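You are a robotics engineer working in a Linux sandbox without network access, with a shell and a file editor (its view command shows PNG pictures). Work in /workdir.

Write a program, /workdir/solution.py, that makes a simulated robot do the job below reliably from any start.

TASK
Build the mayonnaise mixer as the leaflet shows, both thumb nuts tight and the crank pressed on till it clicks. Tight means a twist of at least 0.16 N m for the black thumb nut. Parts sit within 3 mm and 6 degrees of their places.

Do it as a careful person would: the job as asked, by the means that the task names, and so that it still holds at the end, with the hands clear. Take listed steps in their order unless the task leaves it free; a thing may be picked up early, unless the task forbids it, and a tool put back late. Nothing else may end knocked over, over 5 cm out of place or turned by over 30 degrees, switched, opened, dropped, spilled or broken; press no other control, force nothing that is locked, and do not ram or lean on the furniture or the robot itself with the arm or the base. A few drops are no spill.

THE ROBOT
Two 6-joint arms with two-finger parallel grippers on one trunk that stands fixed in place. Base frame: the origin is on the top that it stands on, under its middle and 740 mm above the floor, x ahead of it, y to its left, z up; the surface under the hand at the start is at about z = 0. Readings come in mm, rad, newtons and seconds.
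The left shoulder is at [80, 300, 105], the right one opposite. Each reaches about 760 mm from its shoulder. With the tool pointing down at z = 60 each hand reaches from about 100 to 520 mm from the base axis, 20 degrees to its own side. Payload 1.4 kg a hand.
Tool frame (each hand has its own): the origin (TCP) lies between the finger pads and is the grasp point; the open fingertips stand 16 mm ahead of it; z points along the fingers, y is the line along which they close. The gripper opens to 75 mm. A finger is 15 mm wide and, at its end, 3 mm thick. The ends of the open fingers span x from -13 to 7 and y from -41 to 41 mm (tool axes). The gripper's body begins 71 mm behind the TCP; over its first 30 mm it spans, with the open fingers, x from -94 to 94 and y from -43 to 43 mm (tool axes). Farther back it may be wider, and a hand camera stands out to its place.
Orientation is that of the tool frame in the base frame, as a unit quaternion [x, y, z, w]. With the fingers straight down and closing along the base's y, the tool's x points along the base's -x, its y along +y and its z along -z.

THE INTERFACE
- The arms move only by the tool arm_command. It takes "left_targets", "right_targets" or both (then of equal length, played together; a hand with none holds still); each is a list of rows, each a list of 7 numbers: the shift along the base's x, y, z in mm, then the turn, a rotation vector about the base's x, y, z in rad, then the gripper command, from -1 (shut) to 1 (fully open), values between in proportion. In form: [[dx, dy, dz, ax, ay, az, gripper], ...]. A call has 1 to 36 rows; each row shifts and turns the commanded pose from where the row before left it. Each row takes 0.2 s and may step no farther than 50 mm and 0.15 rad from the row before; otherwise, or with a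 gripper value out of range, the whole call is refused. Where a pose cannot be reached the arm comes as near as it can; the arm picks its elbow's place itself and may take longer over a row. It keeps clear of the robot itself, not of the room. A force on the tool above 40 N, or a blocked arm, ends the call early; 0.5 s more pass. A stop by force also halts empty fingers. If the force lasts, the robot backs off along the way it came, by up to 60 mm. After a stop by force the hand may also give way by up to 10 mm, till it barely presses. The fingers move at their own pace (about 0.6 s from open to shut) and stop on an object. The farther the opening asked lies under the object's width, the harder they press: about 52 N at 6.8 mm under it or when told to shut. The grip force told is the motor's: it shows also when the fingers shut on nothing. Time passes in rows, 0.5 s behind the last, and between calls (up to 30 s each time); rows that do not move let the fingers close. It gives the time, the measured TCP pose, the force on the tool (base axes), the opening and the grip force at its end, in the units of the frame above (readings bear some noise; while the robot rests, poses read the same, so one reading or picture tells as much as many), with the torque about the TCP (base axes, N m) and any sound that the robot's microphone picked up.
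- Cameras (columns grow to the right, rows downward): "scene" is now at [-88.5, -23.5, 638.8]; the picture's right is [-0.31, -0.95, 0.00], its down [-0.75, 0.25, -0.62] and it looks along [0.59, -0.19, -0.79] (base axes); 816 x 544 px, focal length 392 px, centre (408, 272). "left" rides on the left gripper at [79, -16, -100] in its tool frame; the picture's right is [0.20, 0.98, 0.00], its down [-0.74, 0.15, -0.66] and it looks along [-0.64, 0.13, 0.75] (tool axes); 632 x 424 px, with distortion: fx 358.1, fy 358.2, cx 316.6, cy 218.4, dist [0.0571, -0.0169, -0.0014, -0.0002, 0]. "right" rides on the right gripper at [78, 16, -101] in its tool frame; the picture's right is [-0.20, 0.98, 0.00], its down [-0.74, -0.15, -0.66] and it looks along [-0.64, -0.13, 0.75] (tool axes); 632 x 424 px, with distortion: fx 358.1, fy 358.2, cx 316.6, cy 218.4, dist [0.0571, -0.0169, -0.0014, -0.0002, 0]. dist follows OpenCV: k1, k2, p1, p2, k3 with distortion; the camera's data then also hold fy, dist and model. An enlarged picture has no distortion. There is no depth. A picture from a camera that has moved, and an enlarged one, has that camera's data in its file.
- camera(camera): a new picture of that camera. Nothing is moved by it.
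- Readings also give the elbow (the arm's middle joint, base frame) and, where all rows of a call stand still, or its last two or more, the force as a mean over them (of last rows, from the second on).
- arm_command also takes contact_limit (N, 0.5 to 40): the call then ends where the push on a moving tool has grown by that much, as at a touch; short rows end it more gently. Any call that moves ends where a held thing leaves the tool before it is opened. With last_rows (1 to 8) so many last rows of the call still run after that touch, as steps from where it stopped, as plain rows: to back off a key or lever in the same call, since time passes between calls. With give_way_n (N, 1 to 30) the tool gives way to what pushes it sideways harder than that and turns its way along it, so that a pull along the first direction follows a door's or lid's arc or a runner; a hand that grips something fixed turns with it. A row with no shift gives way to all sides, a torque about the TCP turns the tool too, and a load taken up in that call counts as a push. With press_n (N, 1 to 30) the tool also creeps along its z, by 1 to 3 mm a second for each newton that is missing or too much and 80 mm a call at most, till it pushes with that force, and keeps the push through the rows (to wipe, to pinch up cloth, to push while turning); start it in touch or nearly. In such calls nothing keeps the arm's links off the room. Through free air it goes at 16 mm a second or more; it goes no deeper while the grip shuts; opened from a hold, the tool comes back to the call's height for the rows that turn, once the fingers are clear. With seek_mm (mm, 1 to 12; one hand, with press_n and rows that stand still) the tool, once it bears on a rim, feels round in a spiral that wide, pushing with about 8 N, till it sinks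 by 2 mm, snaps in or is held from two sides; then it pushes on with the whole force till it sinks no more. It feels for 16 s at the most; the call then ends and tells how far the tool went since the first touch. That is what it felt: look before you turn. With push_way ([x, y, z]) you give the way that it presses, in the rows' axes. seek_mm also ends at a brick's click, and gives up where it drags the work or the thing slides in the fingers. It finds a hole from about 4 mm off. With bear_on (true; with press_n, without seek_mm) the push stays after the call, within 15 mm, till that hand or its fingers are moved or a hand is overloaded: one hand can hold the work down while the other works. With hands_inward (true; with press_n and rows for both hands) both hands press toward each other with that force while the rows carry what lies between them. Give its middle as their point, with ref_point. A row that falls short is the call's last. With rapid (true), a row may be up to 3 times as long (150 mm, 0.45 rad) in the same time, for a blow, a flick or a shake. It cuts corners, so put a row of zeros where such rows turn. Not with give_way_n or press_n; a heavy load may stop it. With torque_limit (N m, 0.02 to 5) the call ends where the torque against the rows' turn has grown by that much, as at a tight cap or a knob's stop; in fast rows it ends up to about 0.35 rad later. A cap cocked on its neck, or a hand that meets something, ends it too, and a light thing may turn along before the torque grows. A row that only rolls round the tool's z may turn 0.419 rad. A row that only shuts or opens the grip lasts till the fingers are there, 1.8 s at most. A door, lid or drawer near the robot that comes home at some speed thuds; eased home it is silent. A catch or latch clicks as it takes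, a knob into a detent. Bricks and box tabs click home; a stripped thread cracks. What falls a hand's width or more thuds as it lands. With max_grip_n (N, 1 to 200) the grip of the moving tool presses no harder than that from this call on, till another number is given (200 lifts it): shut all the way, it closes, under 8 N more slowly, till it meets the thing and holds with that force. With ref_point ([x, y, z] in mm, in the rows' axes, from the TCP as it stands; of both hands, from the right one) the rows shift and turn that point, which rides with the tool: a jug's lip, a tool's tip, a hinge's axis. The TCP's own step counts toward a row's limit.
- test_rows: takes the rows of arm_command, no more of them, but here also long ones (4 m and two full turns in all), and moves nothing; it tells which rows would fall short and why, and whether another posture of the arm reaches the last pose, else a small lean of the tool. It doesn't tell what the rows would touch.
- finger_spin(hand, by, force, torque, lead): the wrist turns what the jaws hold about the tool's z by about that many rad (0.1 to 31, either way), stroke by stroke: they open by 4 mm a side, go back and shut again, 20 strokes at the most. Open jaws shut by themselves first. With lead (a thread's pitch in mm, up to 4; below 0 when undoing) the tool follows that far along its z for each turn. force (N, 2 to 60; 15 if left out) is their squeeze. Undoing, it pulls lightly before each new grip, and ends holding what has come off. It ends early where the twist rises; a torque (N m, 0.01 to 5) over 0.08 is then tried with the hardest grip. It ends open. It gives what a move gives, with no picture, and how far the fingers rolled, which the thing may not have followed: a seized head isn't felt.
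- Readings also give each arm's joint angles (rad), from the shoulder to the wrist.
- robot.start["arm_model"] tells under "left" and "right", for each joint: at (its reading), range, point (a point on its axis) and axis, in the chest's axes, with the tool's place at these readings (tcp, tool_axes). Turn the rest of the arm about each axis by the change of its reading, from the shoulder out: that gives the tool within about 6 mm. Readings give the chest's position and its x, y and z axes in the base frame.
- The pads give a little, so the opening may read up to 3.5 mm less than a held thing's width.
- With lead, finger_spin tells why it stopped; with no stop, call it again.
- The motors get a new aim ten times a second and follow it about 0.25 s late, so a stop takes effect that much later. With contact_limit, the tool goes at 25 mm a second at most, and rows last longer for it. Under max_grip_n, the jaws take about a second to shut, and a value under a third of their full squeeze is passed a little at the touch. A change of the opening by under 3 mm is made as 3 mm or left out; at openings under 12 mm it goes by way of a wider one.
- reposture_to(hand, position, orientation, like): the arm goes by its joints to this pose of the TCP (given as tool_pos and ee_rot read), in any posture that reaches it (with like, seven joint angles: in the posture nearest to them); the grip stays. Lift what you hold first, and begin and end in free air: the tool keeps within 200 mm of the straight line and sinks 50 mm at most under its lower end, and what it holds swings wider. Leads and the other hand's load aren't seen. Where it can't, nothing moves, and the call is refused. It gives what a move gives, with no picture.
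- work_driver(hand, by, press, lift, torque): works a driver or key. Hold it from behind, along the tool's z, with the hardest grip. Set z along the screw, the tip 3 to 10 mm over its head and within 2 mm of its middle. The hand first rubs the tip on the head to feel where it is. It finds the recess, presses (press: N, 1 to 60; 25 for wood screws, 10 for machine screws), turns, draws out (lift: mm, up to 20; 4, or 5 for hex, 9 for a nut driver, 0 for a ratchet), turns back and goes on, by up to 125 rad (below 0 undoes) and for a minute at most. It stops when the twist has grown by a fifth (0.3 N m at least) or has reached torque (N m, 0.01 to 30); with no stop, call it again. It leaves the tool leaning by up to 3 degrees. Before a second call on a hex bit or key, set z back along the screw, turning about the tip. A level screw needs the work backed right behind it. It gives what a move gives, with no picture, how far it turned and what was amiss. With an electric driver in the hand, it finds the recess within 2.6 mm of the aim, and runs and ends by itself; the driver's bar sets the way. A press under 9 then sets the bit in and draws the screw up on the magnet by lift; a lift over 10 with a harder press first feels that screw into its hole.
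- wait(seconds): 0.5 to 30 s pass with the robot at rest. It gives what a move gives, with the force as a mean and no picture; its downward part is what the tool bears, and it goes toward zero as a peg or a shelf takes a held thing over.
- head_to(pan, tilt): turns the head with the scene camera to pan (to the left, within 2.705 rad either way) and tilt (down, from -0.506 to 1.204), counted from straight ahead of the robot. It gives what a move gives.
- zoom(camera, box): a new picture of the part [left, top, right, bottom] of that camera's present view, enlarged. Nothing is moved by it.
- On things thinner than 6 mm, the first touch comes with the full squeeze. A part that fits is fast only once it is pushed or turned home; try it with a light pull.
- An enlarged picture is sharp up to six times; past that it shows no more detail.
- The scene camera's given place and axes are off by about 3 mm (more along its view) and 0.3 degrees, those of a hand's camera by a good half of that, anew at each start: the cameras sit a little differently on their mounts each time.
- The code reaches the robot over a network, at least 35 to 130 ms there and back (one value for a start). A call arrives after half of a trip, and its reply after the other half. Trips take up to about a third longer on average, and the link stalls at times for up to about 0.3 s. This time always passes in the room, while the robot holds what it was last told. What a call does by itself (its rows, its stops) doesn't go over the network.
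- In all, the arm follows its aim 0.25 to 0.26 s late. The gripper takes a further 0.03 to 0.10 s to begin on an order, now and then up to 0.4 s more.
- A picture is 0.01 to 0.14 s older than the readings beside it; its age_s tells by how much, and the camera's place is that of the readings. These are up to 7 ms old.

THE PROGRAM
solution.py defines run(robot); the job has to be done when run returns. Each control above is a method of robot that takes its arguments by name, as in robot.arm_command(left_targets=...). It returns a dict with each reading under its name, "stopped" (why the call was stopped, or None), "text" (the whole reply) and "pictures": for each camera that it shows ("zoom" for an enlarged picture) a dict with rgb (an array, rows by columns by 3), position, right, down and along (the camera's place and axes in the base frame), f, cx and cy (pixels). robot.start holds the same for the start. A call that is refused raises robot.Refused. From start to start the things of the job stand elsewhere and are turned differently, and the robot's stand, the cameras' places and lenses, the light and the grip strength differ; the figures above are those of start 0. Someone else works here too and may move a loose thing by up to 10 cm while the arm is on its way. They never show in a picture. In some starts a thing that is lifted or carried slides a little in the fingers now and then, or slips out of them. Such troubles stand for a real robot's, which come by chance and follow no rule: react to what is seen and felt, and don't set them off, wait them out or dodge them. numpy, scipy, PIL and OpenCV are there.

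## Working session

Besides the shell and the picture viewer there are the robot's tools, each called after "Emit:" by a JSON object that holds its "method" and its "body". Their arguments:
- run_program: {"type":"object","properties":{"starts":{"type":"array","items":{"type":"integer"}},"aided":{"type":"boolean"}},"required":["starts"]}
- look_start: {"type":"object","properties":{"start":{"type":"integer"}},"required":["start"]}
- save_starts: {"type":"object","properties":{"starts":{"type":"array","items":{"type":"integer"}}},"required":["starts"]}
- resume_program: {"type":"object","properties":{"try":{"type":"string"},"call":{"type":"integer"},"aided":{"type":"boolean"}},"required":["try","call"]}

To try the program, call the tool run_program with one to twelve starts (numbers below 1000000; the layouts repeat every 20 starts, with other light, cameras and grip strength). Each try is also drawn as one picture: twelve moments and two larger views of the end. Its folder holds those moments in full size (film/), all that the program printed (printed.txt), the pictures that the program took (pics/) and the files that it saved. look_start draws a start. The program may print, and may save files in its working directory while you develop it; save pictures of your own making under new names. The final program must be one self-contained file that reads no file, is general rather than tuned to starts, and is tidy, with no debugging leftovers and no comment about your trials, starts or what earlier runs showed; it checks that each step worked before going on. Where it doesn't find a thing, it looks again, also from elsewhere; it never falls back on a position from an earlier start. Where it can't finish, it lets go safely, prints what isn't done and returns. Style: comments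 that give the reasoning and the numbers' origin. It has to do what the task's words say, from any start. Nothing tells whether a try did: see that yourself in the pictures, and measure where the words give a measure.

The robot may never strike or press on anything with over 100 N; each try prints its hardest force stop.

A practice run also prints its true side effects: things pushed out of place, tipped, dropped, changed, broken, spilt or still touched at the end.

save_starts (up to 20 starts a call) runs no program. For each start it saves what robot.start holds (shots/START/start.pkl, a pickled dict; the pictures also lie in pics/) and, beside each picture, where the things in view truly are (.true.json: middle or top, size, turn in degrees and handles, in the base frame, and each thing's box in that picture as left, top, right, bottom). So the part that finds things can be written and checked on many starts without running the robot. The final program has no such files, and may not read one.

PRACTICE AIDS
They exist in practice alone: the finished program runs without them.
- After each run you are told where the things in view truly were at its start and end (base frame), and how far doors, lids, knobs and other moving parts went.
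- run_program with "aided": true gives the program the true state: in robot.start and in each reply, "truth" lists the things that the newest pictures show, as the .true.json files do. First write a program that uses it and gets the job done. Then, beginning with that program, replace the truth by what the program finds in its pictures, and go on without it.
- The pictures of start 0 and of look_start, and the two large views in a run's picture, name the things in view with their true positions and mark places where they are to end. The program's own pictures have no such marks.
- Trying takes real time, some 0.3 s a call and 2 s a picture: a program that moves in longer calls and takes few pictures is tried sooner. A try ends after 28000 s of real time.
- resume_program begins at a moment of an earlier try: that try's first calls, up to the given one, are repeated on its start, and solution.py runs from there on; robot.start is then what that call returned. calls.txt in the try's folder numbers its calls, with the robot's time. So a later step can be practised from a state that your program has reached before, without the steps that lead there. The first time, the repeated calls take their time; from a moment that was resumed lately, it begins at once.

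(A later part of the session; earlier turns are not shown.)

```bash
cd /workdir; cat dev/p2_vision.py dev/p3_kin.py
```

```text
from p1_geom import *  #DEV


# ------------------------------------------------------------------ pictures

WAYS = 8            # edge directions told apart in a search


def camera_pose(data):
    return true_up(pose(data["position"], np.c_[data["right"], data["down"], data["along"]]))


class Picture:
    """A picture without distortion; camera is the Body whose pose it was taken from."""

    def __init__(self, data, camera):
        self.rgb, self.camera = data["rgb"], camera
        # Pixel centres lie at whole numbers here, half a pixel from the camera's count.
        self.f, self.centre = data["f"], np.array([data["cx"], data["cy"]]) - 0.5
        self.size = np.array(self.rgb.shape[1::-1])
        if "dist" in data:
            # A 5 % longer lens keeps the straightened picture free of empty borders.
            lens, straight = (np.array([[fx, 0, self.centre[0]], [0, fy, self.centre[1]], [0, 0, 1]])
                              for fx, fy in ((self.f, data["fy"]), (1.05 * self.f,) * 2))
            grid = cv2.initUndistortRectifyMap(lens, np.array(data["dist"], float), None, straight,
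                                               self.rgb.shape[1::-1], cv2.CV_32FC1)
            self.rgb = cv2.remap(self.rgb, *grid, cv2.INTER_CUBIC, borderMode=cv2.BORDER_REPLICATE)
            self.f *= 1.05
        # On a log scale an edge counts the same in the light and in the shade.
        self.log = cv2.GaussianBlur(np.log(self.rgb.astype(np.float32) + 25), (0, 0), 0.8)
        self.maps = {}

    def project(self, points):
        p = apply(inv(self.camera.T), points)
        return self.centre + self.f * p[..., :2] / np.maximum(p[..., 2:], 1)

    def ray(self, pixel):
        return self.camera.T[:3, :3] @ np.r_[(np.asarray(pixel) - self.centre) / self.f, 1]

    def shows(self, points, border=3):
        uv = self.project(points)
        return ((uv > border) & (uv < self.size - 1 - border)).all(-1) & \
               (apply(inv(self.camera.T), points)[..., 2] > 20)

    def pixel(self, point):
        """The width of a pixel at that point, in mm."""
        return apply(inv(self.camera.T), point)[..., 2] / self.f

    def normals(self, points, directions):
        along = unit(self.project(points + 0.05 * directions) - self.project(points))
        return np.c_[-along[:, 1], along[:, 0]]

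    def sample(self, image, uv):
        flat = uv.reshape(len(uv), -1, 2).astype(np.float32)
        out = cv2.remap(image, flat, None, cv2.INTER_LINEAR, borderMode=cv2.BORDER_REPLICATE)
        return out.reshape(uv.shape[:-1] + image.shape[2:])

    def crossings(self, uv, normals, reach, keep=5):
        """The strongest edges that cross each normal within reach: offsets (px) and strengths (0..1)."""
        offsets = np.arange(-reach - 2, reach + 3)
        along = np.c_[normals[:, 1], -normals[:, 0]]
        grid = uv[:, None, None] + offsets[:, None, None] * normals[:, None, None] \
            + np.array([-1.5, 0, 1.5])[:, None] * along[:, None, None]
        strip = self.sample(self.log, grid)
        across = norm((strip[:, 2:] - strip[:, :-2]).mean(2), axis=-1) / 2
        askew = norm(strip[:, 1:-1, 2] - strip[:, 1:-1, 0], axis=-1) / 3
        before, here, after = across[:, :-2], across[:, 1:-1], across[:, 2:]
        peak = (here > before) & (here >= after)
        shift = 0.5 * (before - after) / np.minimum(before - 2 * here + after, -1e-9)
        # Grain gives slopes of about 0.01 a pixel; an edge that runs askew is another edge.
        strength = peak * here ** 2 / (here ** 2 + 0.03 ** 2 + (2.5 * askew[:, 1:-1]) ** 2)
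        best = np.argsort(-strength, axis=1)[:, :keep]
        return (np.take_along_axis(offsets[2:-2] + shift.clip(-1, 1), best, 1),
                np.take_along_axis(strength, best, 1))

    def edge_maps(self, shrink):
        """For each direction, how much an edge runs that way nearby. Clutter, which has edges of
        all directions, comes out as naught."""
        if shrink not in self.maps:
            small = cv2.resize(self.log, None, fx=1 / shrink, fy=1 / shrink, interpolation=cv2.INTER_AREA)
            gx, gy = (cv2.Scharr(small, -1, i, 1 - i) / 32 for i in (1, 0))
            xx, yy, xy = (gx * gx).sum(2), (gy * gy).sum(2), (gx * gy).sum(2)
            way = np.arctan2(2 * xy, xx - yy) / 2
            strength = (xx + yy) / (xx + yy + 0.04 ** 2)
            maps = np.array([cv2.GaussianBlur(cv2.dilate(strength * np.cos(way - k * np.pi / WAYS) ** 10,
                                                         np.ones((2, 2))), (0, 0), 0.7) for k in range(WAYS)])
            self.maps[shrink] = maps - maps.mean(0)
        return self.maps[shrink]


def hidden(points, eye, blockers):
    out = np.zeros(len(points), bool)
    for other in blockers:
        back = inv(other.T)
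        out[~out] = other.shape.hides(apply(back, points[~out]), apply(back, eye), other.grow)
    return out


def visible_edges(body, picture, blockers, spacing=3.0):
    """The points of the body's edges that this picture can show, some spacing pixels apart
    (in the body's frame), and their directions."""
    T, eye = body.T, picture.camera.T[:3, 3]
    edges = body.shape.edges(apply(inv(T), eye))
    points, directions = apply(T, edges[:, :3]), edges[:, 3:] @ T[:3, :3].T
    seen_length = norm(np.cross(directions, unit(points - eye)), axis=1)
    share = np.minimum(body.shape.pitch * seen_length / np.maximum(picture.pixel(points), 1e-3) / spacing, 1)
    keep = picture.shows(points) & (np.diff(np.floor(np.cumsum(share)), prepend=0) > 0)
    keep[keep] = ~hidden(points[keep], eye, [body] + [b for b in blockers if b is not body])
    return edges[keep]


class Match:
    """The edges found round one body's edges in one picture."""

    def __init__(self, body, picture, blockers, reach):
        self.body, self.picture = body, picture
        self.edges = visible_edges(body, picture, blockers)
        if len(self.edges):
            points = apply(body.T, self.edges[:, :3])
            self.uv = picture.project(points)
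            self.normals = picture.normals(points, self.edges[:, 3:] @ body.T[:3, :3].T)
            self.offsets, self.strengths = picture.crossings(self.uv, self.normals, reach)

    def misses(self, blur):
        """The points, how far (px) the likely edge lies from each, and how sure that is."""
        points = apply(self.body.T, self.edges[:, :3])
        miss = self.offsets - ((self.picture.project(points) - self.uv) * self.normals).sum(1)[:, None]
        weight = self.strengths * np.exp(-0.5 * (miss / blur) ** 2)
        total = weight.sum(1)
        return points, (weight * miss).sum(1) / (total + 1e-9), total / (total + 0.15)

    def gradient(self, points):
        """How far the points cross their normals in the picture for each mm of shift in the room."""
        C = self.picture.camera.T
        p = apply(inv(C), points)
        g = np.c_[self.normals, -(self.normals * p[:, :2]).sum(1) / p[:, 2]] * (self.picture.f / p[:, 2:])
        return g @ C[:3, :3].T


def loose(shift, tilt, z=None, yaw=None):
    """A covariance for a pose: mm and degrees; z and yaw, about the room's upright, may differ."""
    return np.diag(np.r_[shift, shift, shift if z is None else z,
                         deg([tilt, tilt, tilt if yaw is None else yaw])] ** 2 + 1e-10)


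def fit(pictures, bodies, free, blockers, reach=8, expected=None):
    """Move the free frames till the bodies' edges lie on those in the pictures.

    free maps each frame to the covariance of its pose about the expected one (by default, where
    it is now). reach is how many pixels off the edges may be at first; each round halves it.
    Returns the covariances left, and for each body the share of its edges that were found and
    their number."""
    frames = list(free)
    expected = {f: (expected or {}).get(f, f.local) for f in frames}
    prior = [np.linalg.inv(free[f]) for f in frames]
    blur = reach / 2
    while True:
        matches = [Match(b, p, blockers, int(2.5 * blur + 1.5)) for p in pictures for b in bodies]
        matches = [m for m in matches if len(m.edges)]
        for width in (blur, blur * 0.85, blur * 0.7, blur * 0.6):
            H, g = np.zeros((6 * len(frames),) * 2), np.zeros(6 * len(frames))
            for i, f in enumerate(frames):
                at = slice(6 * i, 6 * i + 6)
                H[at, at] = prior[i]
                g[at] = prior[i] @ step_to(f.T, expected[f] if f.parent is None else f.parent.T @ expected[f])
            for m in matches:
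                points, miss, sure = m.misses(width)
                slope = m.gradient(points)
                J = np.hstack([np.c_[slope, np.cross(points - f.T[:3, 3], slope)]
                               * (m.body.rides_on(f) - m.picture.camera.rides_on(f)) for f in frames])
                # Neighbouring points err alike, so each counts as if it were 1.5 px unsure, or more;
                # and however many there are, they can't place a thing better than its form is known.
                slack = m.body.shape.slack / m.picture.pixel(points)
                weighted = J.T * (sure / (max(1.5, 1.5 * width) ** 2 + slack ** 2 * len(points) / 2))
                H += weighted @ J
                g += weighted @ miss
            step = np.linalg.solve(H, g)
            changes = [inv(f.T) @ moved(f.T, step[6 * i:6 * i + 6]) for i, f in enumerate(frames)]
            for f, change in zip(frames, changes):
                f.local = true_up(f.local @ change)
        if blur < 1.3:
            break
        blur = max(blur / 2, 1.2)
    found = {b: np.concatenate([m.misses(0.8)[2] for m in matches if m.body is b] + [[]]) for b in bodies}
    cov = np.linalg.inv(H)
    return ({f: cov[6 * i:6 * i + 6, 6 * i:6 * i + 6] for i, f in enumerate(frames)},
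            {b: (s.mean() if len(s) else 0.0, len(s)) for b, s in found.items()})


def slide(maps, uv, layers, reach):
    """The mean of maps[layer] at the points uv, for every shift of up to reach pixels."""
    total = np.zeros((2 * reach + 1,) * 2, np.float32)
    height, width = maps.shape[1:]
    for (u, v), k in zip(np.round(uv).astype(int) - reach, layers):
        u0, v0, u1, v1 = max(u, 0), max(v, 0), min(u + 2 * reach + 1, width), min(v + 2 * reach + 1, height)
        if u1 > u0 and v1 > v0:
            total[v0 - v:v1 - v, u0 - u:u1 - u] += maps[k, v0:v1, u0:u1]
    return total / max(len(uv), 1)


def way_of(normals):
    return np.round(np.arctan2(normals[:, 1], normals[:, 0]) * WAYS / np.pi).astype(int) % WAYS


def aim_camera(picture, frame, bodies, blockers, doubt, tries=3):
    """Poses of the frame that carries the camera, turned by up to doubt about the camera,
    at which the bodies' edges lie best on the picture's; the best first."""
    start, eye = frame.T, picture.camera.T[:3, 3]
    edges = [(b.T, visible_edges(b, picture, blockers, 6)) for b in bodies]
    points = np.concatenate([apply(T, e[:, :3]) for T, e in edges])
    directions = np.concatenate([e[:, 3:] @ T[:3, :3].T for T, e in edges])
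    every = len(points) // 300 + 1
    points, directions = points[::every], directions[::every]
    shrink, cell = 3, doubt / 1.5
    reach = int(picture.f * cell / shrink * 0.6) + 1
    C, found = picture.camera.T[:3, :3], []
    for turned in itertools.product((-cell, 0, cell), (-cell, 0, cell), np.arange(-doubt, doubt + 0.01, 0.025)):
        R = rot(C @ turned)
        seen = (points - eye) @ R + eye
        score = slide(picture.edge_maps(shrink), (picture.project(seen) + 0.5) / shrink,
                      way_of(picture.normals(seen, directions @ R)), reach)
        v, u = np.unravel_index(score.argmax(), score.shape)
        shift = (np.array([u, v]) - reach) * shrink / picture.f
        found.append((score.max(), R @ rot(C @ [shift[1], -shift[0], 0])))
    chosen = []
    for _, R in sorted(found, key=lambda item: -item[0]):
        if len(chosen) < tries and all(norm(rotvec(R @ other.T)) > 0.03 for other in chosen):
            chosen.append(R)
    return [pose(eye - R @ eye, R) @ start for R in chosen]
from p2_vision import *  #DEV


# ------------------------------------------------------------------ an arm's geometry
# Lengths from robot.start["arm_model"], turned back to the posture with all links square.

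SHOULDERS = {"left": np.array([60.0, 300.0, 105.0]), "right": np.array([60.0, -300.0, 105.0])}
SHOULDER_OUT, UPPER_ARM, FOREARM, FOREARM_UP, WRIST = 20.0, 264.0, 245.0, 60.0, 74.0
TCP_IN_WRIST = np.array([44.0, 0.0, 166.3])     # tool axes: the fingers stand off the roll axis
LOWEST = np.array([-2.583, -1.536, 0.035, -1.536, 0.035, -2.059])
HIGHEST = np.array([3.019, 2.059, 3.054, 1.536, 3.107, 2.059])
TOOL_IN_ROLL = np.c_[-Z, Y, X]


def about(axis, angles):
    return rot(np.multiply.outer(angles, axis))


def links(q, base):
    """Frames of the upper arm, the forearm, the wrist and the tool, for one or many postures."""
    q = np.asarray(q, float)
    q1, q2, q3, q4, q5, q6 = np.moveaxis(q, -1, 0)
    waist = about(Z, q1)
    upper, fore, wrist = (waist @ about(Y, a) for a in (q2, q2 + q3 - np.pi / 2, q2 + q3 + q4 - np.pi / 2))
    tool = wrist @ about(Z, np.pi / 2 - q5) @ about(X, q6) @ TOOL_IN_ROLL
    shoulder = base + waist @ (SHOULDER_OUT * X)
    elbow = shoulder + upper @ (UPPER_ARM * Z)
    centre = elbow + fore @ [FOREARM, 0, FOREARM_UP] + wrist @ (WRIST * X)
    T = np.zeros((4,) + q.shape[:-1] + (4, 4))
    T[..., :3, :3] = upper, fore, wrist, tool
    T[..., :3, 3] = shoulder, elbow, centre, centre + tool @ TCP_IN_WRIST
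    T[..., 3, 3] = 1
    return T


def inverse(T, base):
    """The posture (elbow up) for one or many tool poses; NaN where the arm is too short."""
    R = T[..., :3, :3]
    centre = T[..., :3, 3] - R @ TCP_IN_WRIST - base
    q1 = np.arctan2(centre[..., 1], centre[..., 0])
    M = about(Z, -q1) @ R @ TOOL_IN_ROLL.T
    pitch = np.arctan2(-M[..., 2, 0], M[..., 0, 0])
    q5 = np.pi / 2 - np.arcsin(M[..., 1, 0].clip(-1, 1))
    q6 = np.arctan2(-M[..., 1, 2], M[..., 1, 1])
    out = np.hypot(centre[..., 0], centre[..., 1]) - SHOULDER_OUT - WRIST * np.cos(pitch)
    up = centre[..., 2] + WRIST * np.sin(pitch)
    fore, span = np.hypot(FOREARM, FOREARM_UP), np.hypot(out, up)
    cos = (span ** 2 - UPPER_ARM ** 2 - fore ** 2) / (2 * UPPER_ARM * fore)
    bend = np.arccos(np.where(abs(cos) < 1, cos, np.nan))
    q2 = np.arctan2(out, up) - np.arctan2(fore * np.sin(bend), UPPER_ARM + fore * np.cos(bend))
    q3 = bend + np.arctan2(FOREARM_UP, FOREARM)
    return np.stack([q1, q2, q3, pitch - q2 - q3 + np.pi / 2, q5, q6], -1)


def jacobian(q):
    """The tool's step (mm, rad) for each joint's rad."""
    T, *others = links(q + 1e-5 * np.eye(7, 6, -1), np.zeros(3))[3]
    return np.array([step_to(T, other) for other in others]).T / 1e-5


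def room_in_joints(q):
    """How far the tightest joint is from its end; below naught where there is no such posture."""
    return np.nan_to_num(np.minimum(q - LOWEST, HIGHEST - q).min(-1), nan=-1)


# ------------------------------------------------------------------ an arm's bulk
# Measured in the scene camera's pictures of the arm; tool axes unless told otherwise.

TIP = 16.0                                      # the fingertips stand this far ahead of the TCP
# Along a finger, from its tip back: z, the x of its slanted edge, and its thickness.
FINGER = np.array([(TIP, -6, 2.8), (-12, -30, 7), (-38, -53, 18), (-56, -95, 26), (-80, -95, 26)])
FINGER_EDGE = 6.3                               # the x of its straight edge, which faces the camera


def finger_balls():
    """Balls that fill the finger on the +y side, with its pad at y = 0."""
    balls = []
    for z in (14.6, 11.5, 8, 4, -1, -7, -14, -23, -34, -48, -66):
        back, thick = (np.interp(-z, -FINGER[:, 0], FINGER[:, k]) for k in (1, 2))
        r = thick / 2
        balls += [(x, r, z, r) for x in np.linspace(back + r, FINGER_EDGE - r, 4 if z > 10 else 5)]
    return np.array(balls)


def finger_outline(side):
    """The outline of a finger as its hand's camera sees it."""
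    points = [(6.6, 25.8, -56.4), (6.8, 7.1, -11.5), (6.1, 2.8, 15.8), (6.1, 0, 15.8), (-5.9, 0, 15.8),
              (-30, 0.75, -12.3), (-53, 2.4, -38.3)]
    shape = Shape(slack=0.05).path(*np.array(points) * [1, side, 1])
    shape.skin = np.array(points)
    return shape


FINGER_BALLS = finger_balls()
# All but the fingers are given 4 mm more than they measure, since nothing aims them.
BALLS_ON_LINKS = (
    np.array([(0, 0, z, 48) for z in (90, 150, 210, 264)], float),
    np.array([(30, 0, 55, 55)] + [(x, 0, 60, 42) for x in (85, 135, 185)], float),
    np.array([(-74, 0, 0, 48), (-35, 0, 25, 42), (0, 0, 38, 42), (0, 0, 0, 38)], float),
    np.array([(x, y, -80, 21) for x in (-82, -56, -30, -5) for y in (-28, 0, 28)]
             + [(-44, 0, -108, 36), (-44, 0, -138, 36), (-84, 0, -108, 24)], float))


def hand_balls(opening, camera):
    """The gripper's balls at that opening, with the camera on its stalk."""
    finger = FINGER_BALLS + [0, opening / 2, 0, 0]
    housing = camera[:3, 3] - 19 * camera[:3, 2]
    stalk = np.c_[np.linspace((0, 0, -120), housing, 7)[:-1], np.full(6, 11)]
    return np.r_[finger, finger * [1, -1, 1, 1], BALLS_ON_LINKS[3], stalk, [[*housing, 25]]]
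```

```bash
cd /workdir; cat dev/p4_parts.py dev/p5_arm.py; cat solution.py dev/devlog.py dev/dbg.py dev/sheet.py
```

```text
from p3_kin import *  #DEV


# ------------------------------------------------------------------ the kit
# Sizes were measured by laying these shapes over enlarged pictures of the parts. Each frame has
# z up from the part's underside as built in, and x along the stand toward the crank's end.

POSTS, JAR_AT, BEARINGS, AXLE, BOSS = (-95, 95), (-20, 0), (-39, -1), (48, 0), (-20, -38)
BOARD_TOP, FOOT_TOP, POST_TOP, ROD_TOP = 12, 12, 128, 176
BOARD_HALF = np.array([158, 339])


def stand_shape():
    shape = Shape().turned([(58.3, FOOT_TOP), (58.3, 22.5)], JAR_AT, rims=[1], bore=53).circle(54.3, 22.5, JAR_AT)
    for x in POSTS:
        shape.turned([(8, FOOT_TOP), (8, POST_TOP), (3, POST_TOP), (3, ROD_TOP - 1), (2, ROD_TOP)], (x, 0), [0, 1, 4])
    return shape


def rack_shape():
    """What is fixed on the board, in the board's frame: two cups, two sleeves and the strap's rests."""
    shape = Shape(slack=0.3)
    for at, outer, inner, top in (((-95, 295), 19.8, 15.7, 47), ((-95, 215), 19.8, 15.7, 47),
                                  ((115, -225), 8.7, 4.7, 30), ((115, -300), 8.7, 4.7, 30)):
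        shape.turned([(outer, BOARD_TOP), (outer, top)], at, rims=[1]).circle(inner, top, at)
    for y in (-60, 80):
        shape.box((22, 58), (y - 3, y + 3), (BOARD_TOP, 20), False)
    return shape


def room_shape():
    """The table, the two walls, and room for the cloths and tins beside the board; board's frame."""
    return (Shape(slack=1).box((-450, 400), (-600, 900), (-50, 0), False)
            .box((390, 440), (-600, 900), (0, 800), False).box((-900, 400), (-640, -585), (0, 800), False)
            .box((-180, 300), (365, 650), (0, 55), False).box((-70, 90), (-585, -405), (0, 45), False))


def leaflet_shape():
    """An A3 sheet, x into it and z up along it, with the dark field of its view from above."""
    return Shape(4, 0.6).box((0, 8), (-210, 210), (0, 297), False).path(
        (0, 210, 0), (0, 210, 297), (0, -210, 297), (0, -210, 0), (0, 210, 0))


def gear_shape(teeth, tip, root, height):
    shape = Shape()
    for k in range(teeth):
        shape.path(*[(r * np.cos(2 * np.pi * (k + at) / teeth), r * np.sin(2 * np.pi * (k + at) / teeth), height)
                     for r, at in ((root, -0.3), (tip, -0.16), (tip, 0.16), (root, 0.3), (root, 0.7))])
    return shape.turned([((tip + root) / 2, 0), ((tip + root) / 2, height)], rims=[], outline=False)


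def bridge_shape():
    shape = Shape().box((-107, 107), (-26, 26), (0, 8))
    for x in POSTS:
        shape.turned([(9, 8), (9, 28)], (x, 0)).circle(3.5, 28, (x, 0))
    for x in BEARINGS:
        shape.circle(18.8, 8, (x, 0)).circle(16.6, 8, (x, 0))
    shape.turned([(10, 8), (10, 11), (4, 11), (4, 22.5), (3, 23.5)], AXLE, rims=[0, 1, 2, 4])
    return shape.turned([(10, 0), (10, 22)], BOSS).circle(6.3, 22, BOSS)


def beater_shape():
    shape = Shape().turned([(3, 0), (3, 96), (13.5, 96), (16, 100), (16, 108), (18.5, 108), (18.5, 111),
                            (4, 111), (4, 126), (3, 127)], rims=[2, 3, 5, 6, 7, 9])
    # The wire loops take up room, but are too thin to be seen well or to hide anything.
    return shape.turned([(3, 0), (14, 10), (14, 62), (3, 76)], rims=[], outline=False, bore=0.1)


def strap_shape():
    shape = Shape().box((-107, 107), (-14, 14), (0, 6)).circle(7.9, 6, AXLE)
    for x in POSTS:
        shape.circle(3.7, 6, (x, 0))
    return shape


def crank_shape():
    return (Shape().turned([(11.7, 0), (11.7, 17)]).circle(5.3, 0).box((10, 47), (-6, 6), (0, 5.6))
            .turned([(4.9, 5.6), (8.8, 16.5), (8.9, 31.7), (4.6, 37)], KNOB, rims=[3]))


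KNOB = (41, 0)
ROUND = np.arange(24) * np.pi / 12              # headings of the hand about a round hold


class Kind:
    """What is alike in parts of one sort.

    holds: where the fingers can take it, as (x, y, the height that they must stay above, width,
    headings), the best first. tilts: in degrees, how it lies as laid out, and how it can lie after
    a fall. yaws: the turns about its own axis that look different. tint: its colour and some
    points inside the pieces that have it. guides: the heights above its seat at which it has
    to find a hole or a pin."""

    def __init__(self, shape, holds, guides, tilts=((0,), ()), yaws=(0,), tint=None, spins=True, leans=False):
        self.shape, self.holds, self.guides, self.tilts, self.yaws = shape, holds, guides, tilts, yaws
        self.tint, self.spins, self.leans = tint, spins, leans


def ring_of(radius, z):
    return np.c_[radius * np.cos(ROUND[::3]), radius * np.sin(ROUND[::3]), np.full(8, z)]


KINDS = {
    "jar": Kind(Shape().turned([(52, 0), (52, 105)], bore=48.6).circle(48.6, 105),
                [(50.3 * np.cos(a), 50.3 * np.sin(a), 84, 3.4, [a + np.pi / 2, a - np.pi / 2]) for a in ROUND],
                guides=[10.5]),
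    "bridge": Kind(bridge_shape(), [(*BOSS, 0, 20, ROUND), (*BOSS, 8, 20, ROUND)], guides=[48],
                   yaws=np.arange(72) * np.pi / 36, spins=False,
                   tint=("green", [(x, y, 8) for x in (-75, 25, 72) for y in (-18, 18)])),
    "beater": Kind(beater_shape(), [(0, 0, 111, 8, ROUND)], guides=[108, 12], tilts=((0,), (92,))),
    "small gear": Kind(gear_shape(26, 21.5, 17.3, 8).turned([(11, 8), (11, 15)]).circle(4.3, 15),
                       [(0, 0, 8, 22, ROUND), (0, 0, 0, 36, ROUND)], guides=[16], tilts=((0,), (180,)),
                       yaws=np.arange(3) * 2 * np.pi / 78, tint=("cream", ring_of(13, 8)), leans=True),
    "large gear": Kind(gear_shape(42, 32, 28.5, 8).turned([(10.7, 8), (10.7, 15), (7, 15), (7, 45), (5, 45),
                                                           (5, 57), (4, 58)], rims=[0, 1, 2, 3, 6]),
                       [(0, 0, 26, 14, ROUND)], guides=[12.5], tilts=((0,), (118,)),
                       yaws=np.arange(3) * 2 * np.pi / 126, tint=("brass", ring_of(22, 5))),
    "strap": Kind(strap_shape(), [(x, 0, floor, 28, [0, np.pi]) for floor in (-5, 0) for x in (0, -20, 20)],
                  guides=[41, 20], yaws=np.arange(72) * np.pi / 36, spins=False),
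    "nut": Kind(Shape().turned([(13.5, 0), (13.5, 16)]).circle(3.2, 16).circle(3.2, 0), [(0, 0, 0, 27, ROUND)],
                guides=[0], tilts=((0,), (90,)), tint=("black", ring_of(8, 8)), leans=True),
    "crank": Kind(crank_shape(), [(0, 0, 6.5, 23.4, ROUND), (*KNOB, 16, 17.8, ROUND)], guides=[13],
                  tilts=((89, -89), (0,)), yaws=np.arange(36) * np.pi / 18,
                  tint=("red", [(*KNOB, z) for z in (17, 22, 27, 32)])),
    "funnel": Kind(Shape().turned([(4.5, 0), (4.5, 20), (9, 20), (9, 39), (24, 59), (24, 73)],
                                  rims=[0, 2, 4, 5]).circle(20.4, 73),
                   [(0, 0, 57, 48, ROUND), (0, 0, 22, 18, ROUND)], guides=[20], tilts=((0,), (72, 180))),
    "pin": Kind(Shape().turned([(3.5, 0), (3.5, 61), (8, 61), (8, 74), (6, 76)], rims=[2, 3, 4]),
                [(0, 0, 59, 16, ROUND)], guides=[50], tilts=((0,), (86, 180)),
                tint=("red", [(0, 0, z) for z in (64, 68, 72)])),
}


class Part(Body):
    """A part of the mixer, and its seat: where the leaflet shows it, in the frame of what bears it."""

    def __init__(self, name, kind, bearer, seat):
        self.kind = KINDS[kind]
        super().__init__(name, self.kind.shape)
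        self.bearer, self.seat = bearer, pose(seat)
        self.known = self.done = False


def parts_in_order(stand):
    """The parts in the order of the leaflet's steps 2 to 11; step 1, the stand, is there already."""
    jar = Part("jar", "jar", stand, (*JAR_AT, FOOT_TOP))
    bridge = Part("bridge", "bridge", stand, (0, 0, POST_TOP))
    sides = ("left", "right")
    beaters = [Part(f"{side} beater", "beater", bridge, (x, 0, 8 - 108)) for side, x in zip(sides, BEARINGS)]
    gears = [Part(f"{side} small gear", "small gear", beater, (0, 0, 111)) for side, beater in zip(sides, beaters)]
    large = Part("large gear", "large gear", bridge, (*AXLE, 11))
    strap = Part("strap", "strap", stand, (0, 0, POST_TOP + 28))
    nuts = [Part(f"{side} thumb nut", "nut", stand, (x, 0, POST_TOP + 34)) for side, x in zip(sides, POSTS)]
    crank = Part("crank", "crank", large, (0, 0, 45))
    funnel = Part("funnel", "funnel", bridge, (*BOSS, 2))
    return [jar, bridge, *beaters, *gears, large, strap, *nuts, crank, funnel, Part("drip pin", "pin", funnel, (0, 0, 10))]
from p4_parts import *  #DEV
from devlog import trace, record  #DEV


# ------------------------------------------------------------------ driving an arm

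# A moving joint trails its aim by this much (rad); it is added to the aim beforehand.
FRICTION = np.array([0.009, 0.017, 0.020, 0.022, 0.024, 0.018])
# N mm for each rad that a joint is held off its aim.
STIFFNESS = np.array([80, 80, 80, 10, 10, 10]) * 1000.0
FULL_OPENING = 75.0


class Upset(Exception):
    """A step didn't go as planned; the message says how."""


class Arm:
    """One arm. Postures are those that it truly has: the readings plus an offset, which its
    camera measures whenever it sees known things."""

    def __init__(self, robot, side):
        self.robot, self.side, self.base = robot, side, SHOULDERS[side]
        self.offset, self.bias, self.way = np.zeros(6), np.zeros(6), np.zeros(6)
        self.fixes = []                         # readings at which the offset was measured, and that offset
        self.tool = Body(side + " hand")
        self.bulk = Body(side + " arm", parent=self.tool, grow=1.0)
        self.held, self.asked = None, FULL_OPENING
        read = pose(robot.start[side + "_tool_pos"], Rotation.from_quat(robot.start[side + "_ee_rot"]).as_matrix())
        self.camera = Body(side + " camera", T=inv(read) @ camera_pose(robot.start["pictures"][side]), parent=self.tool)
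        self.take(robot.start)
        self.aim = self.read.copy()

    def forward(self, q):
        return links(q, self.base)[3]

    def inverse(self, T):
        return inverse(T, self.base)

    @property
    def q(self):
        return self.read + self.offset

    def take(self, reply):
        self.reply = reply
        self.read = np.delete(reply[self.side + "_joint angles"], 2)    # the third of the seven isn't a joint
        self.opening = reply[self.side + "_opening"]
        self.place_tool()

    def place_tool(self):
        self.tool.T = self.forward(self.q)
        balls = self.balls(self.q[None], self.opening)
        self.bulk.shape = Shape().beads(np.c_[apply(inv(self.tool.T), balls[0][0]), balls[1]])

    def balls(self, qs, opening):
        """The centres of the arm's balls for each posture, and their radii; the hand's come first."""
        frames = links(qs, self.base)
        sets = [(frames[3], hand_balls(opening, self.camera.local)), *zip(frames, BALLS_ON_LINKS[:3])]
        return (np.concatenate([b[:, :3] @ T[:, :3, :3].swapaxes(1, 2) + T[:, None, :3, 3] for T, b in sets], 1),
                np.concatenate([b[:, 3] for _, b in sets]))

    def learn_offset(self):
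        """Take the tool's pose, as a picture has just shown it, for true."""
        self.offset = self.inverse(self.tool.T) - self.read
        self.fixes.append((self.read, self.offset))
        self.place_tool()

    def expect_offset(self, q):
        """The offset changes with the posture, so use those measured in the most alike postures."""
        if self.fixes:
            reads, offsets = (np.array(column) for column in zip(*self.fixes))
            weights = 1 / (0.05 + norm(reads - q, axis=1)) ** 2
            self.offset = weights @ offsets / weights.sum()

    def strays(self):
        """How far (rad) the arm has gone since its camera last placed it."""
        return norm(self.read - self.fixes[-1][0]) if self.fixes else np.inf

    def send(self, aims, opening=None, **options):
        """Aim the joints at these angles, one set a row."""
        self.asked = self.asked if opening is None else min(opening, FULL_OPENING)
        # Rows that ask for more than a joint has would shift the robot's count of its aim.
        aims = [self.aim, *np.clip(aims, LOWEST + 0.01, HIGHEST - 0.01)]
        rows = []
        for a, b in zip(aims, aims[1:]):
            A, B = self.forward(np.array([a, b]))
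            step = step_to(A, B)
            n = int(max(norm(step[:3]) / 47, norm(step[3:]) / 0.145)) + 1      # a row may be 50 mm and 0.15 rad
            poses = self.forward(np.linspace(a, b, n + 1))
            rows += [[*step_to(A, B), 2 * self.asked / FULL_OPENING - 1] for A, B in zip(poses, poses[1:])]
        for i in range(0, len(rows), 36):
            self.take(self.robot.arm_command(**{self.side + "_targets": np.array(rows[i:i + 36]).tolist()}, **options))
            trace(self, rows[i:i + 36], aims[-1], options)  #DEV
            if self.reply["stopped"]:
                self.aim, self.way = self.read + self.bias, np.zeros(6)
                raise Upset(f"the {self.side} arm was stopped: {self.reply['stopped']}")
        self.aim = aims[-1]

    def follow(self, path, learn=0.5, force=None, **options):
        """Go through these postures, one a row, pushing with force (N) if given. learn is the share
        of the miss at the end that is put down to sag and allowed for from now on; it has to be
        naught when the hand touches anything."""
        at, aim, aims, moving = self.read, self.aim, [], np.zeros(6, bool)
        push = 0 if force is None else jacobian(self.q)[:3].T @ force / STIFFNESS
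        for want in np.asarray(path) - self.offset:
            moves = abs(want - at) > 0.0015     # a joint can't be set more finely; it keeps its aim
            self.way = np.where(moves, np.sign(want - at), self.way)
            aim = np.where(moves, want + self.bias + FRICTION * self.way, aim)
            at, moving = np.where(moves, want, at), moving | moves
            aims.append(aim + push)
        self.send(aims, **options)
        self.bias += learn * moving * (at - self.read).clip(-0.04, 0.04)

    def line(self, goal, pace=6.0):
        """The postures on the straight way to that tool pose, pace mm (or 0.6 times as many degrees) apart."""
        step = step_to(self.tool.T, goal)
        n = int(max(norm(step[:3]), 100 * norm(step[3:])) / pace) + 1
        path = self.inverse(np.array([moved(self.tool.T, step * (i + 1) / n) for i in range(n)]))
        if room_in_joints(path).min() < -0.02:
            raise Upset(f"the {self.side} arm can't go straight there")
        return path

    def shake(self):
        """A fading shake frees the joints from their friction; what they then miss their aim by is sag."""
        centre = self.read + self.bias
        swings = [centre + 1.5 * FRICTION * [1, -1, 1, 1, 1, 1] * (-0.88) ** i for i in range(16)]
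        self.send(swings + [centre])
        self.bias, self.way = self.aim - self.read, np.zeros(6)

    def relax(self, **options):
        """Aim where the arm is, so that it no longer pushes on anything."""
        self.way = np.zeros(6)
        self.send([self.read + self.bias], **options)

    def wrist_step(self, point, shift, yaw=None):
        """The turn of the wrist's joints that shifts this point sideways and, if asked, turns it about
        the upright. They have far less stick-slip than the three big joints."""
        J = jacobian(self.q)[:, 3:]
        moves = J[:3] + np.cross(J[3:].T, point - self.tool.T[:3, 3]).T
        A = np.r_[moves[:2], [J[5] * (0 if yaw is None else 100)], 15 * np.eye(3)]
        return np.r_[0, 0, 0, np.linalg.lstsq(A, np.r_[shift[:2], 100 * (yaw or 0), 0, 0, 0], rcond=None)[0]]
import sys; sys.path.insert(0,'/workdir/dev')
from p5_arm import *
import pickle
np.set_printoptions(linewidth=200,suppress=True,precision=3)
def run(robot):
    arm=Arm(robot,'right')
    T=pose((0,0,0),rot(Z*-1.8))@pose((250,0,0),rot(-Y*.2)@np.diag([-1.,1,-1])); T[:3,3]+=[60,-300,160]
    q=arm.inverse(T)
    arm.follow(np.linspace(arm.q,q,9)[1:]); print(q-arm.q); arm.shake(); print(arm.bias,q-arm.q)
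    whole=robot.camera(camera='scene'); P=whole['pictures']['scene']
    pic=Picture(P,Body('c',T=camera_pose(P)))
    pts=np.array([(x,y,z) for x in(110,580) for y in(-720,140) for z in(0,)]+[(x,y,150) for x in(230,560) for y in(-500,100)]+[(710,y,270) for y in(-470,-40)])
    uv=pic.project(pts); lo=np.maximum(uv.min(0),0); hi=np.minimum(uv.max(0),pic.size)
    zoom=min(6,pic.pixel(np.array([400,-260,20]))/.5); tile=pic.size/zoom; n=np.ceil((hi-lo)/(tile-2)).astype(int)
    tiles=[]
    for u in np.linspace(lo[0],hi[0]-tile[0],n[0]):
        for v in np.linspace(lo[1],hi[1]-tile[1],n[1]):
            Q=dict(robot.zoom(camera='scene',box=[float(x) for x in(u,v,u+tile[0],v+tile[1])])['pictures']['zoom']); tiles.append(Q)
    print(zoom,n)
    pickle.dump(dict(whole=dict(P),tiles=tiles,truth=whole.get('truth'),read=arm.read,start={k:v for k,v in robot.start.items()}),open('survey.pkl','wb'))
"""development only: logs"""
import pickle, os, time, numpy as np, cv2
ON=[True]; N=[0]; T0=time.time(); CALLS=[]
def trace(arm,rows,aim,options):
    r=arm.reply; s=arm.side
    CALLS.append(dict(t=r['time_s'],n=len(rows),aim=np.array(aim),read=arm.read.copy(),bias=arm.bias.copy(),F=r[s+'_ft_force'],M=r[s+'_torque'],opening=arm.opening,T=arm.tool.T,text=r['text'][:0],stopped=r['stopped']))
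    extra=[l for l in r['text'].splitlines() if any(w in l.lower() for w in('sound','click','thud','crack','hear'))]
    if extra: print('   SOUND',extra)
def record(tag,pictures,bodies,blockers):
    if not ON[0]: return
    from dbg import overlay
    os.makedirs('looks',exist_ok=True); N[0]+=1
    data=dict(tag=tag,pictures=[dict(jpg=cv2.imencode('.jpg',p.rgb,[cv2.IMWRITE_JPEG_QUALITY,97])[1],f=p.f,centre=p.centre,T=p.camera.T,cam=p.camera.name) for p in pictures],
              bodies={b.name:b.T for b in bodies},arm=[(b.T,b.shape.balls) for b in blockers if b.name.endswith(' arm')])
    pickle.dump(data,open('looks/%03d_%s.pkl'%(N[0],tag.replace(' ','_')),'wb'))
    return N[0]
def save(): pickle.dump(CALLS,open('calls.pkl','wb'))
from p2_vision import *
from sheet import sheet
import pickle
np.set_printoptions(linewidth=200,suppress=True,precision=3)
def undist(P):
    if 'dist' not in P: return P
    K=np.array([[P['f'],0,P['cx']-.5],[0,P['fy'],P['cy']-.5],[0,0,1]]); K2=K.copy(); K2[1,1]=P['f']
    Q=dict(P); Q['rgb']=cv2.undistort(P['rgb'],K,np.array(P['dist'],float),None,K2); return Q
def overlay(pic,bodies,blockers=None,scale=1,crop=None,spacing=3):
    im=cv2.resize(pic.rgb,None,fx=scale,fy=scale,interpolation=cv2.INTER_CUBIC)
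    for b in bodies:
        e=visible_edges(b,pic,bodies if blockers is None else blockers,spacing)
        if len(e):
            for u in (pic.project(apply(b.T,e[:,:3]))+.5)*scale-.5:
                cv2.circle(im,tuple(int(round(x*16)) for x in u),10,(255,0,255),-1,cv2.LINE_AA,4)
    if crop is not None: x0,y0,x1,y1=[max(int(c*scale),0) for c in crop]; im=im[y0:y1,x0:x1]
    return im
def ground(pic,uv,z):
    d=pic.ray(uv); e=pic.camera.T[:3,3]; return e+d*(z-e[2])/d[2]
import sys,pickle,numpy as np,cv2
def sheet(ims,path,cols=2,w=None):
    ims=[np.ascontiguousarray(i) for i in ims]
    if w: ims=[cv2.resize(i,(w,int(i.shape[0]*w/i.shape[1])),interpolation=cv2.INTER_AREA) for i in ims]
    H=max(i.shape[0] for i in ims);W=max(i.shape[1] for i in ims); rows=-(-len(ims)//cols)
    S=np.zeros((H*rows,W*cols,3),np.uint8)
    for k,i in enumerate(ims): S[H*(k//cols):H*(k//cols)+i.shape[0],W*(k%cols):W*(k%cols)+i.shape[1]]=i
    cv2.imwrite(path,S[...,::-1],[cv2.IMWRITE_JPEG_QUALITY,92])
if __name__=='__main__':
    L=pickle.load(open(sys.argv[1],'rb')); idx=eval(sys.argv[2]); cols=int(sys.argv[3]) if len(sys.argv)>3 else 2
    sheet([cv2.putText(L[i]['rgb'].copy(),str(i),(5,20),0,.7,(255,0,0),2) for i in idx],'/tmp/s.jpg',cols,int(sys.argv[4]) if len(sys.argv)>4 else None)
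```

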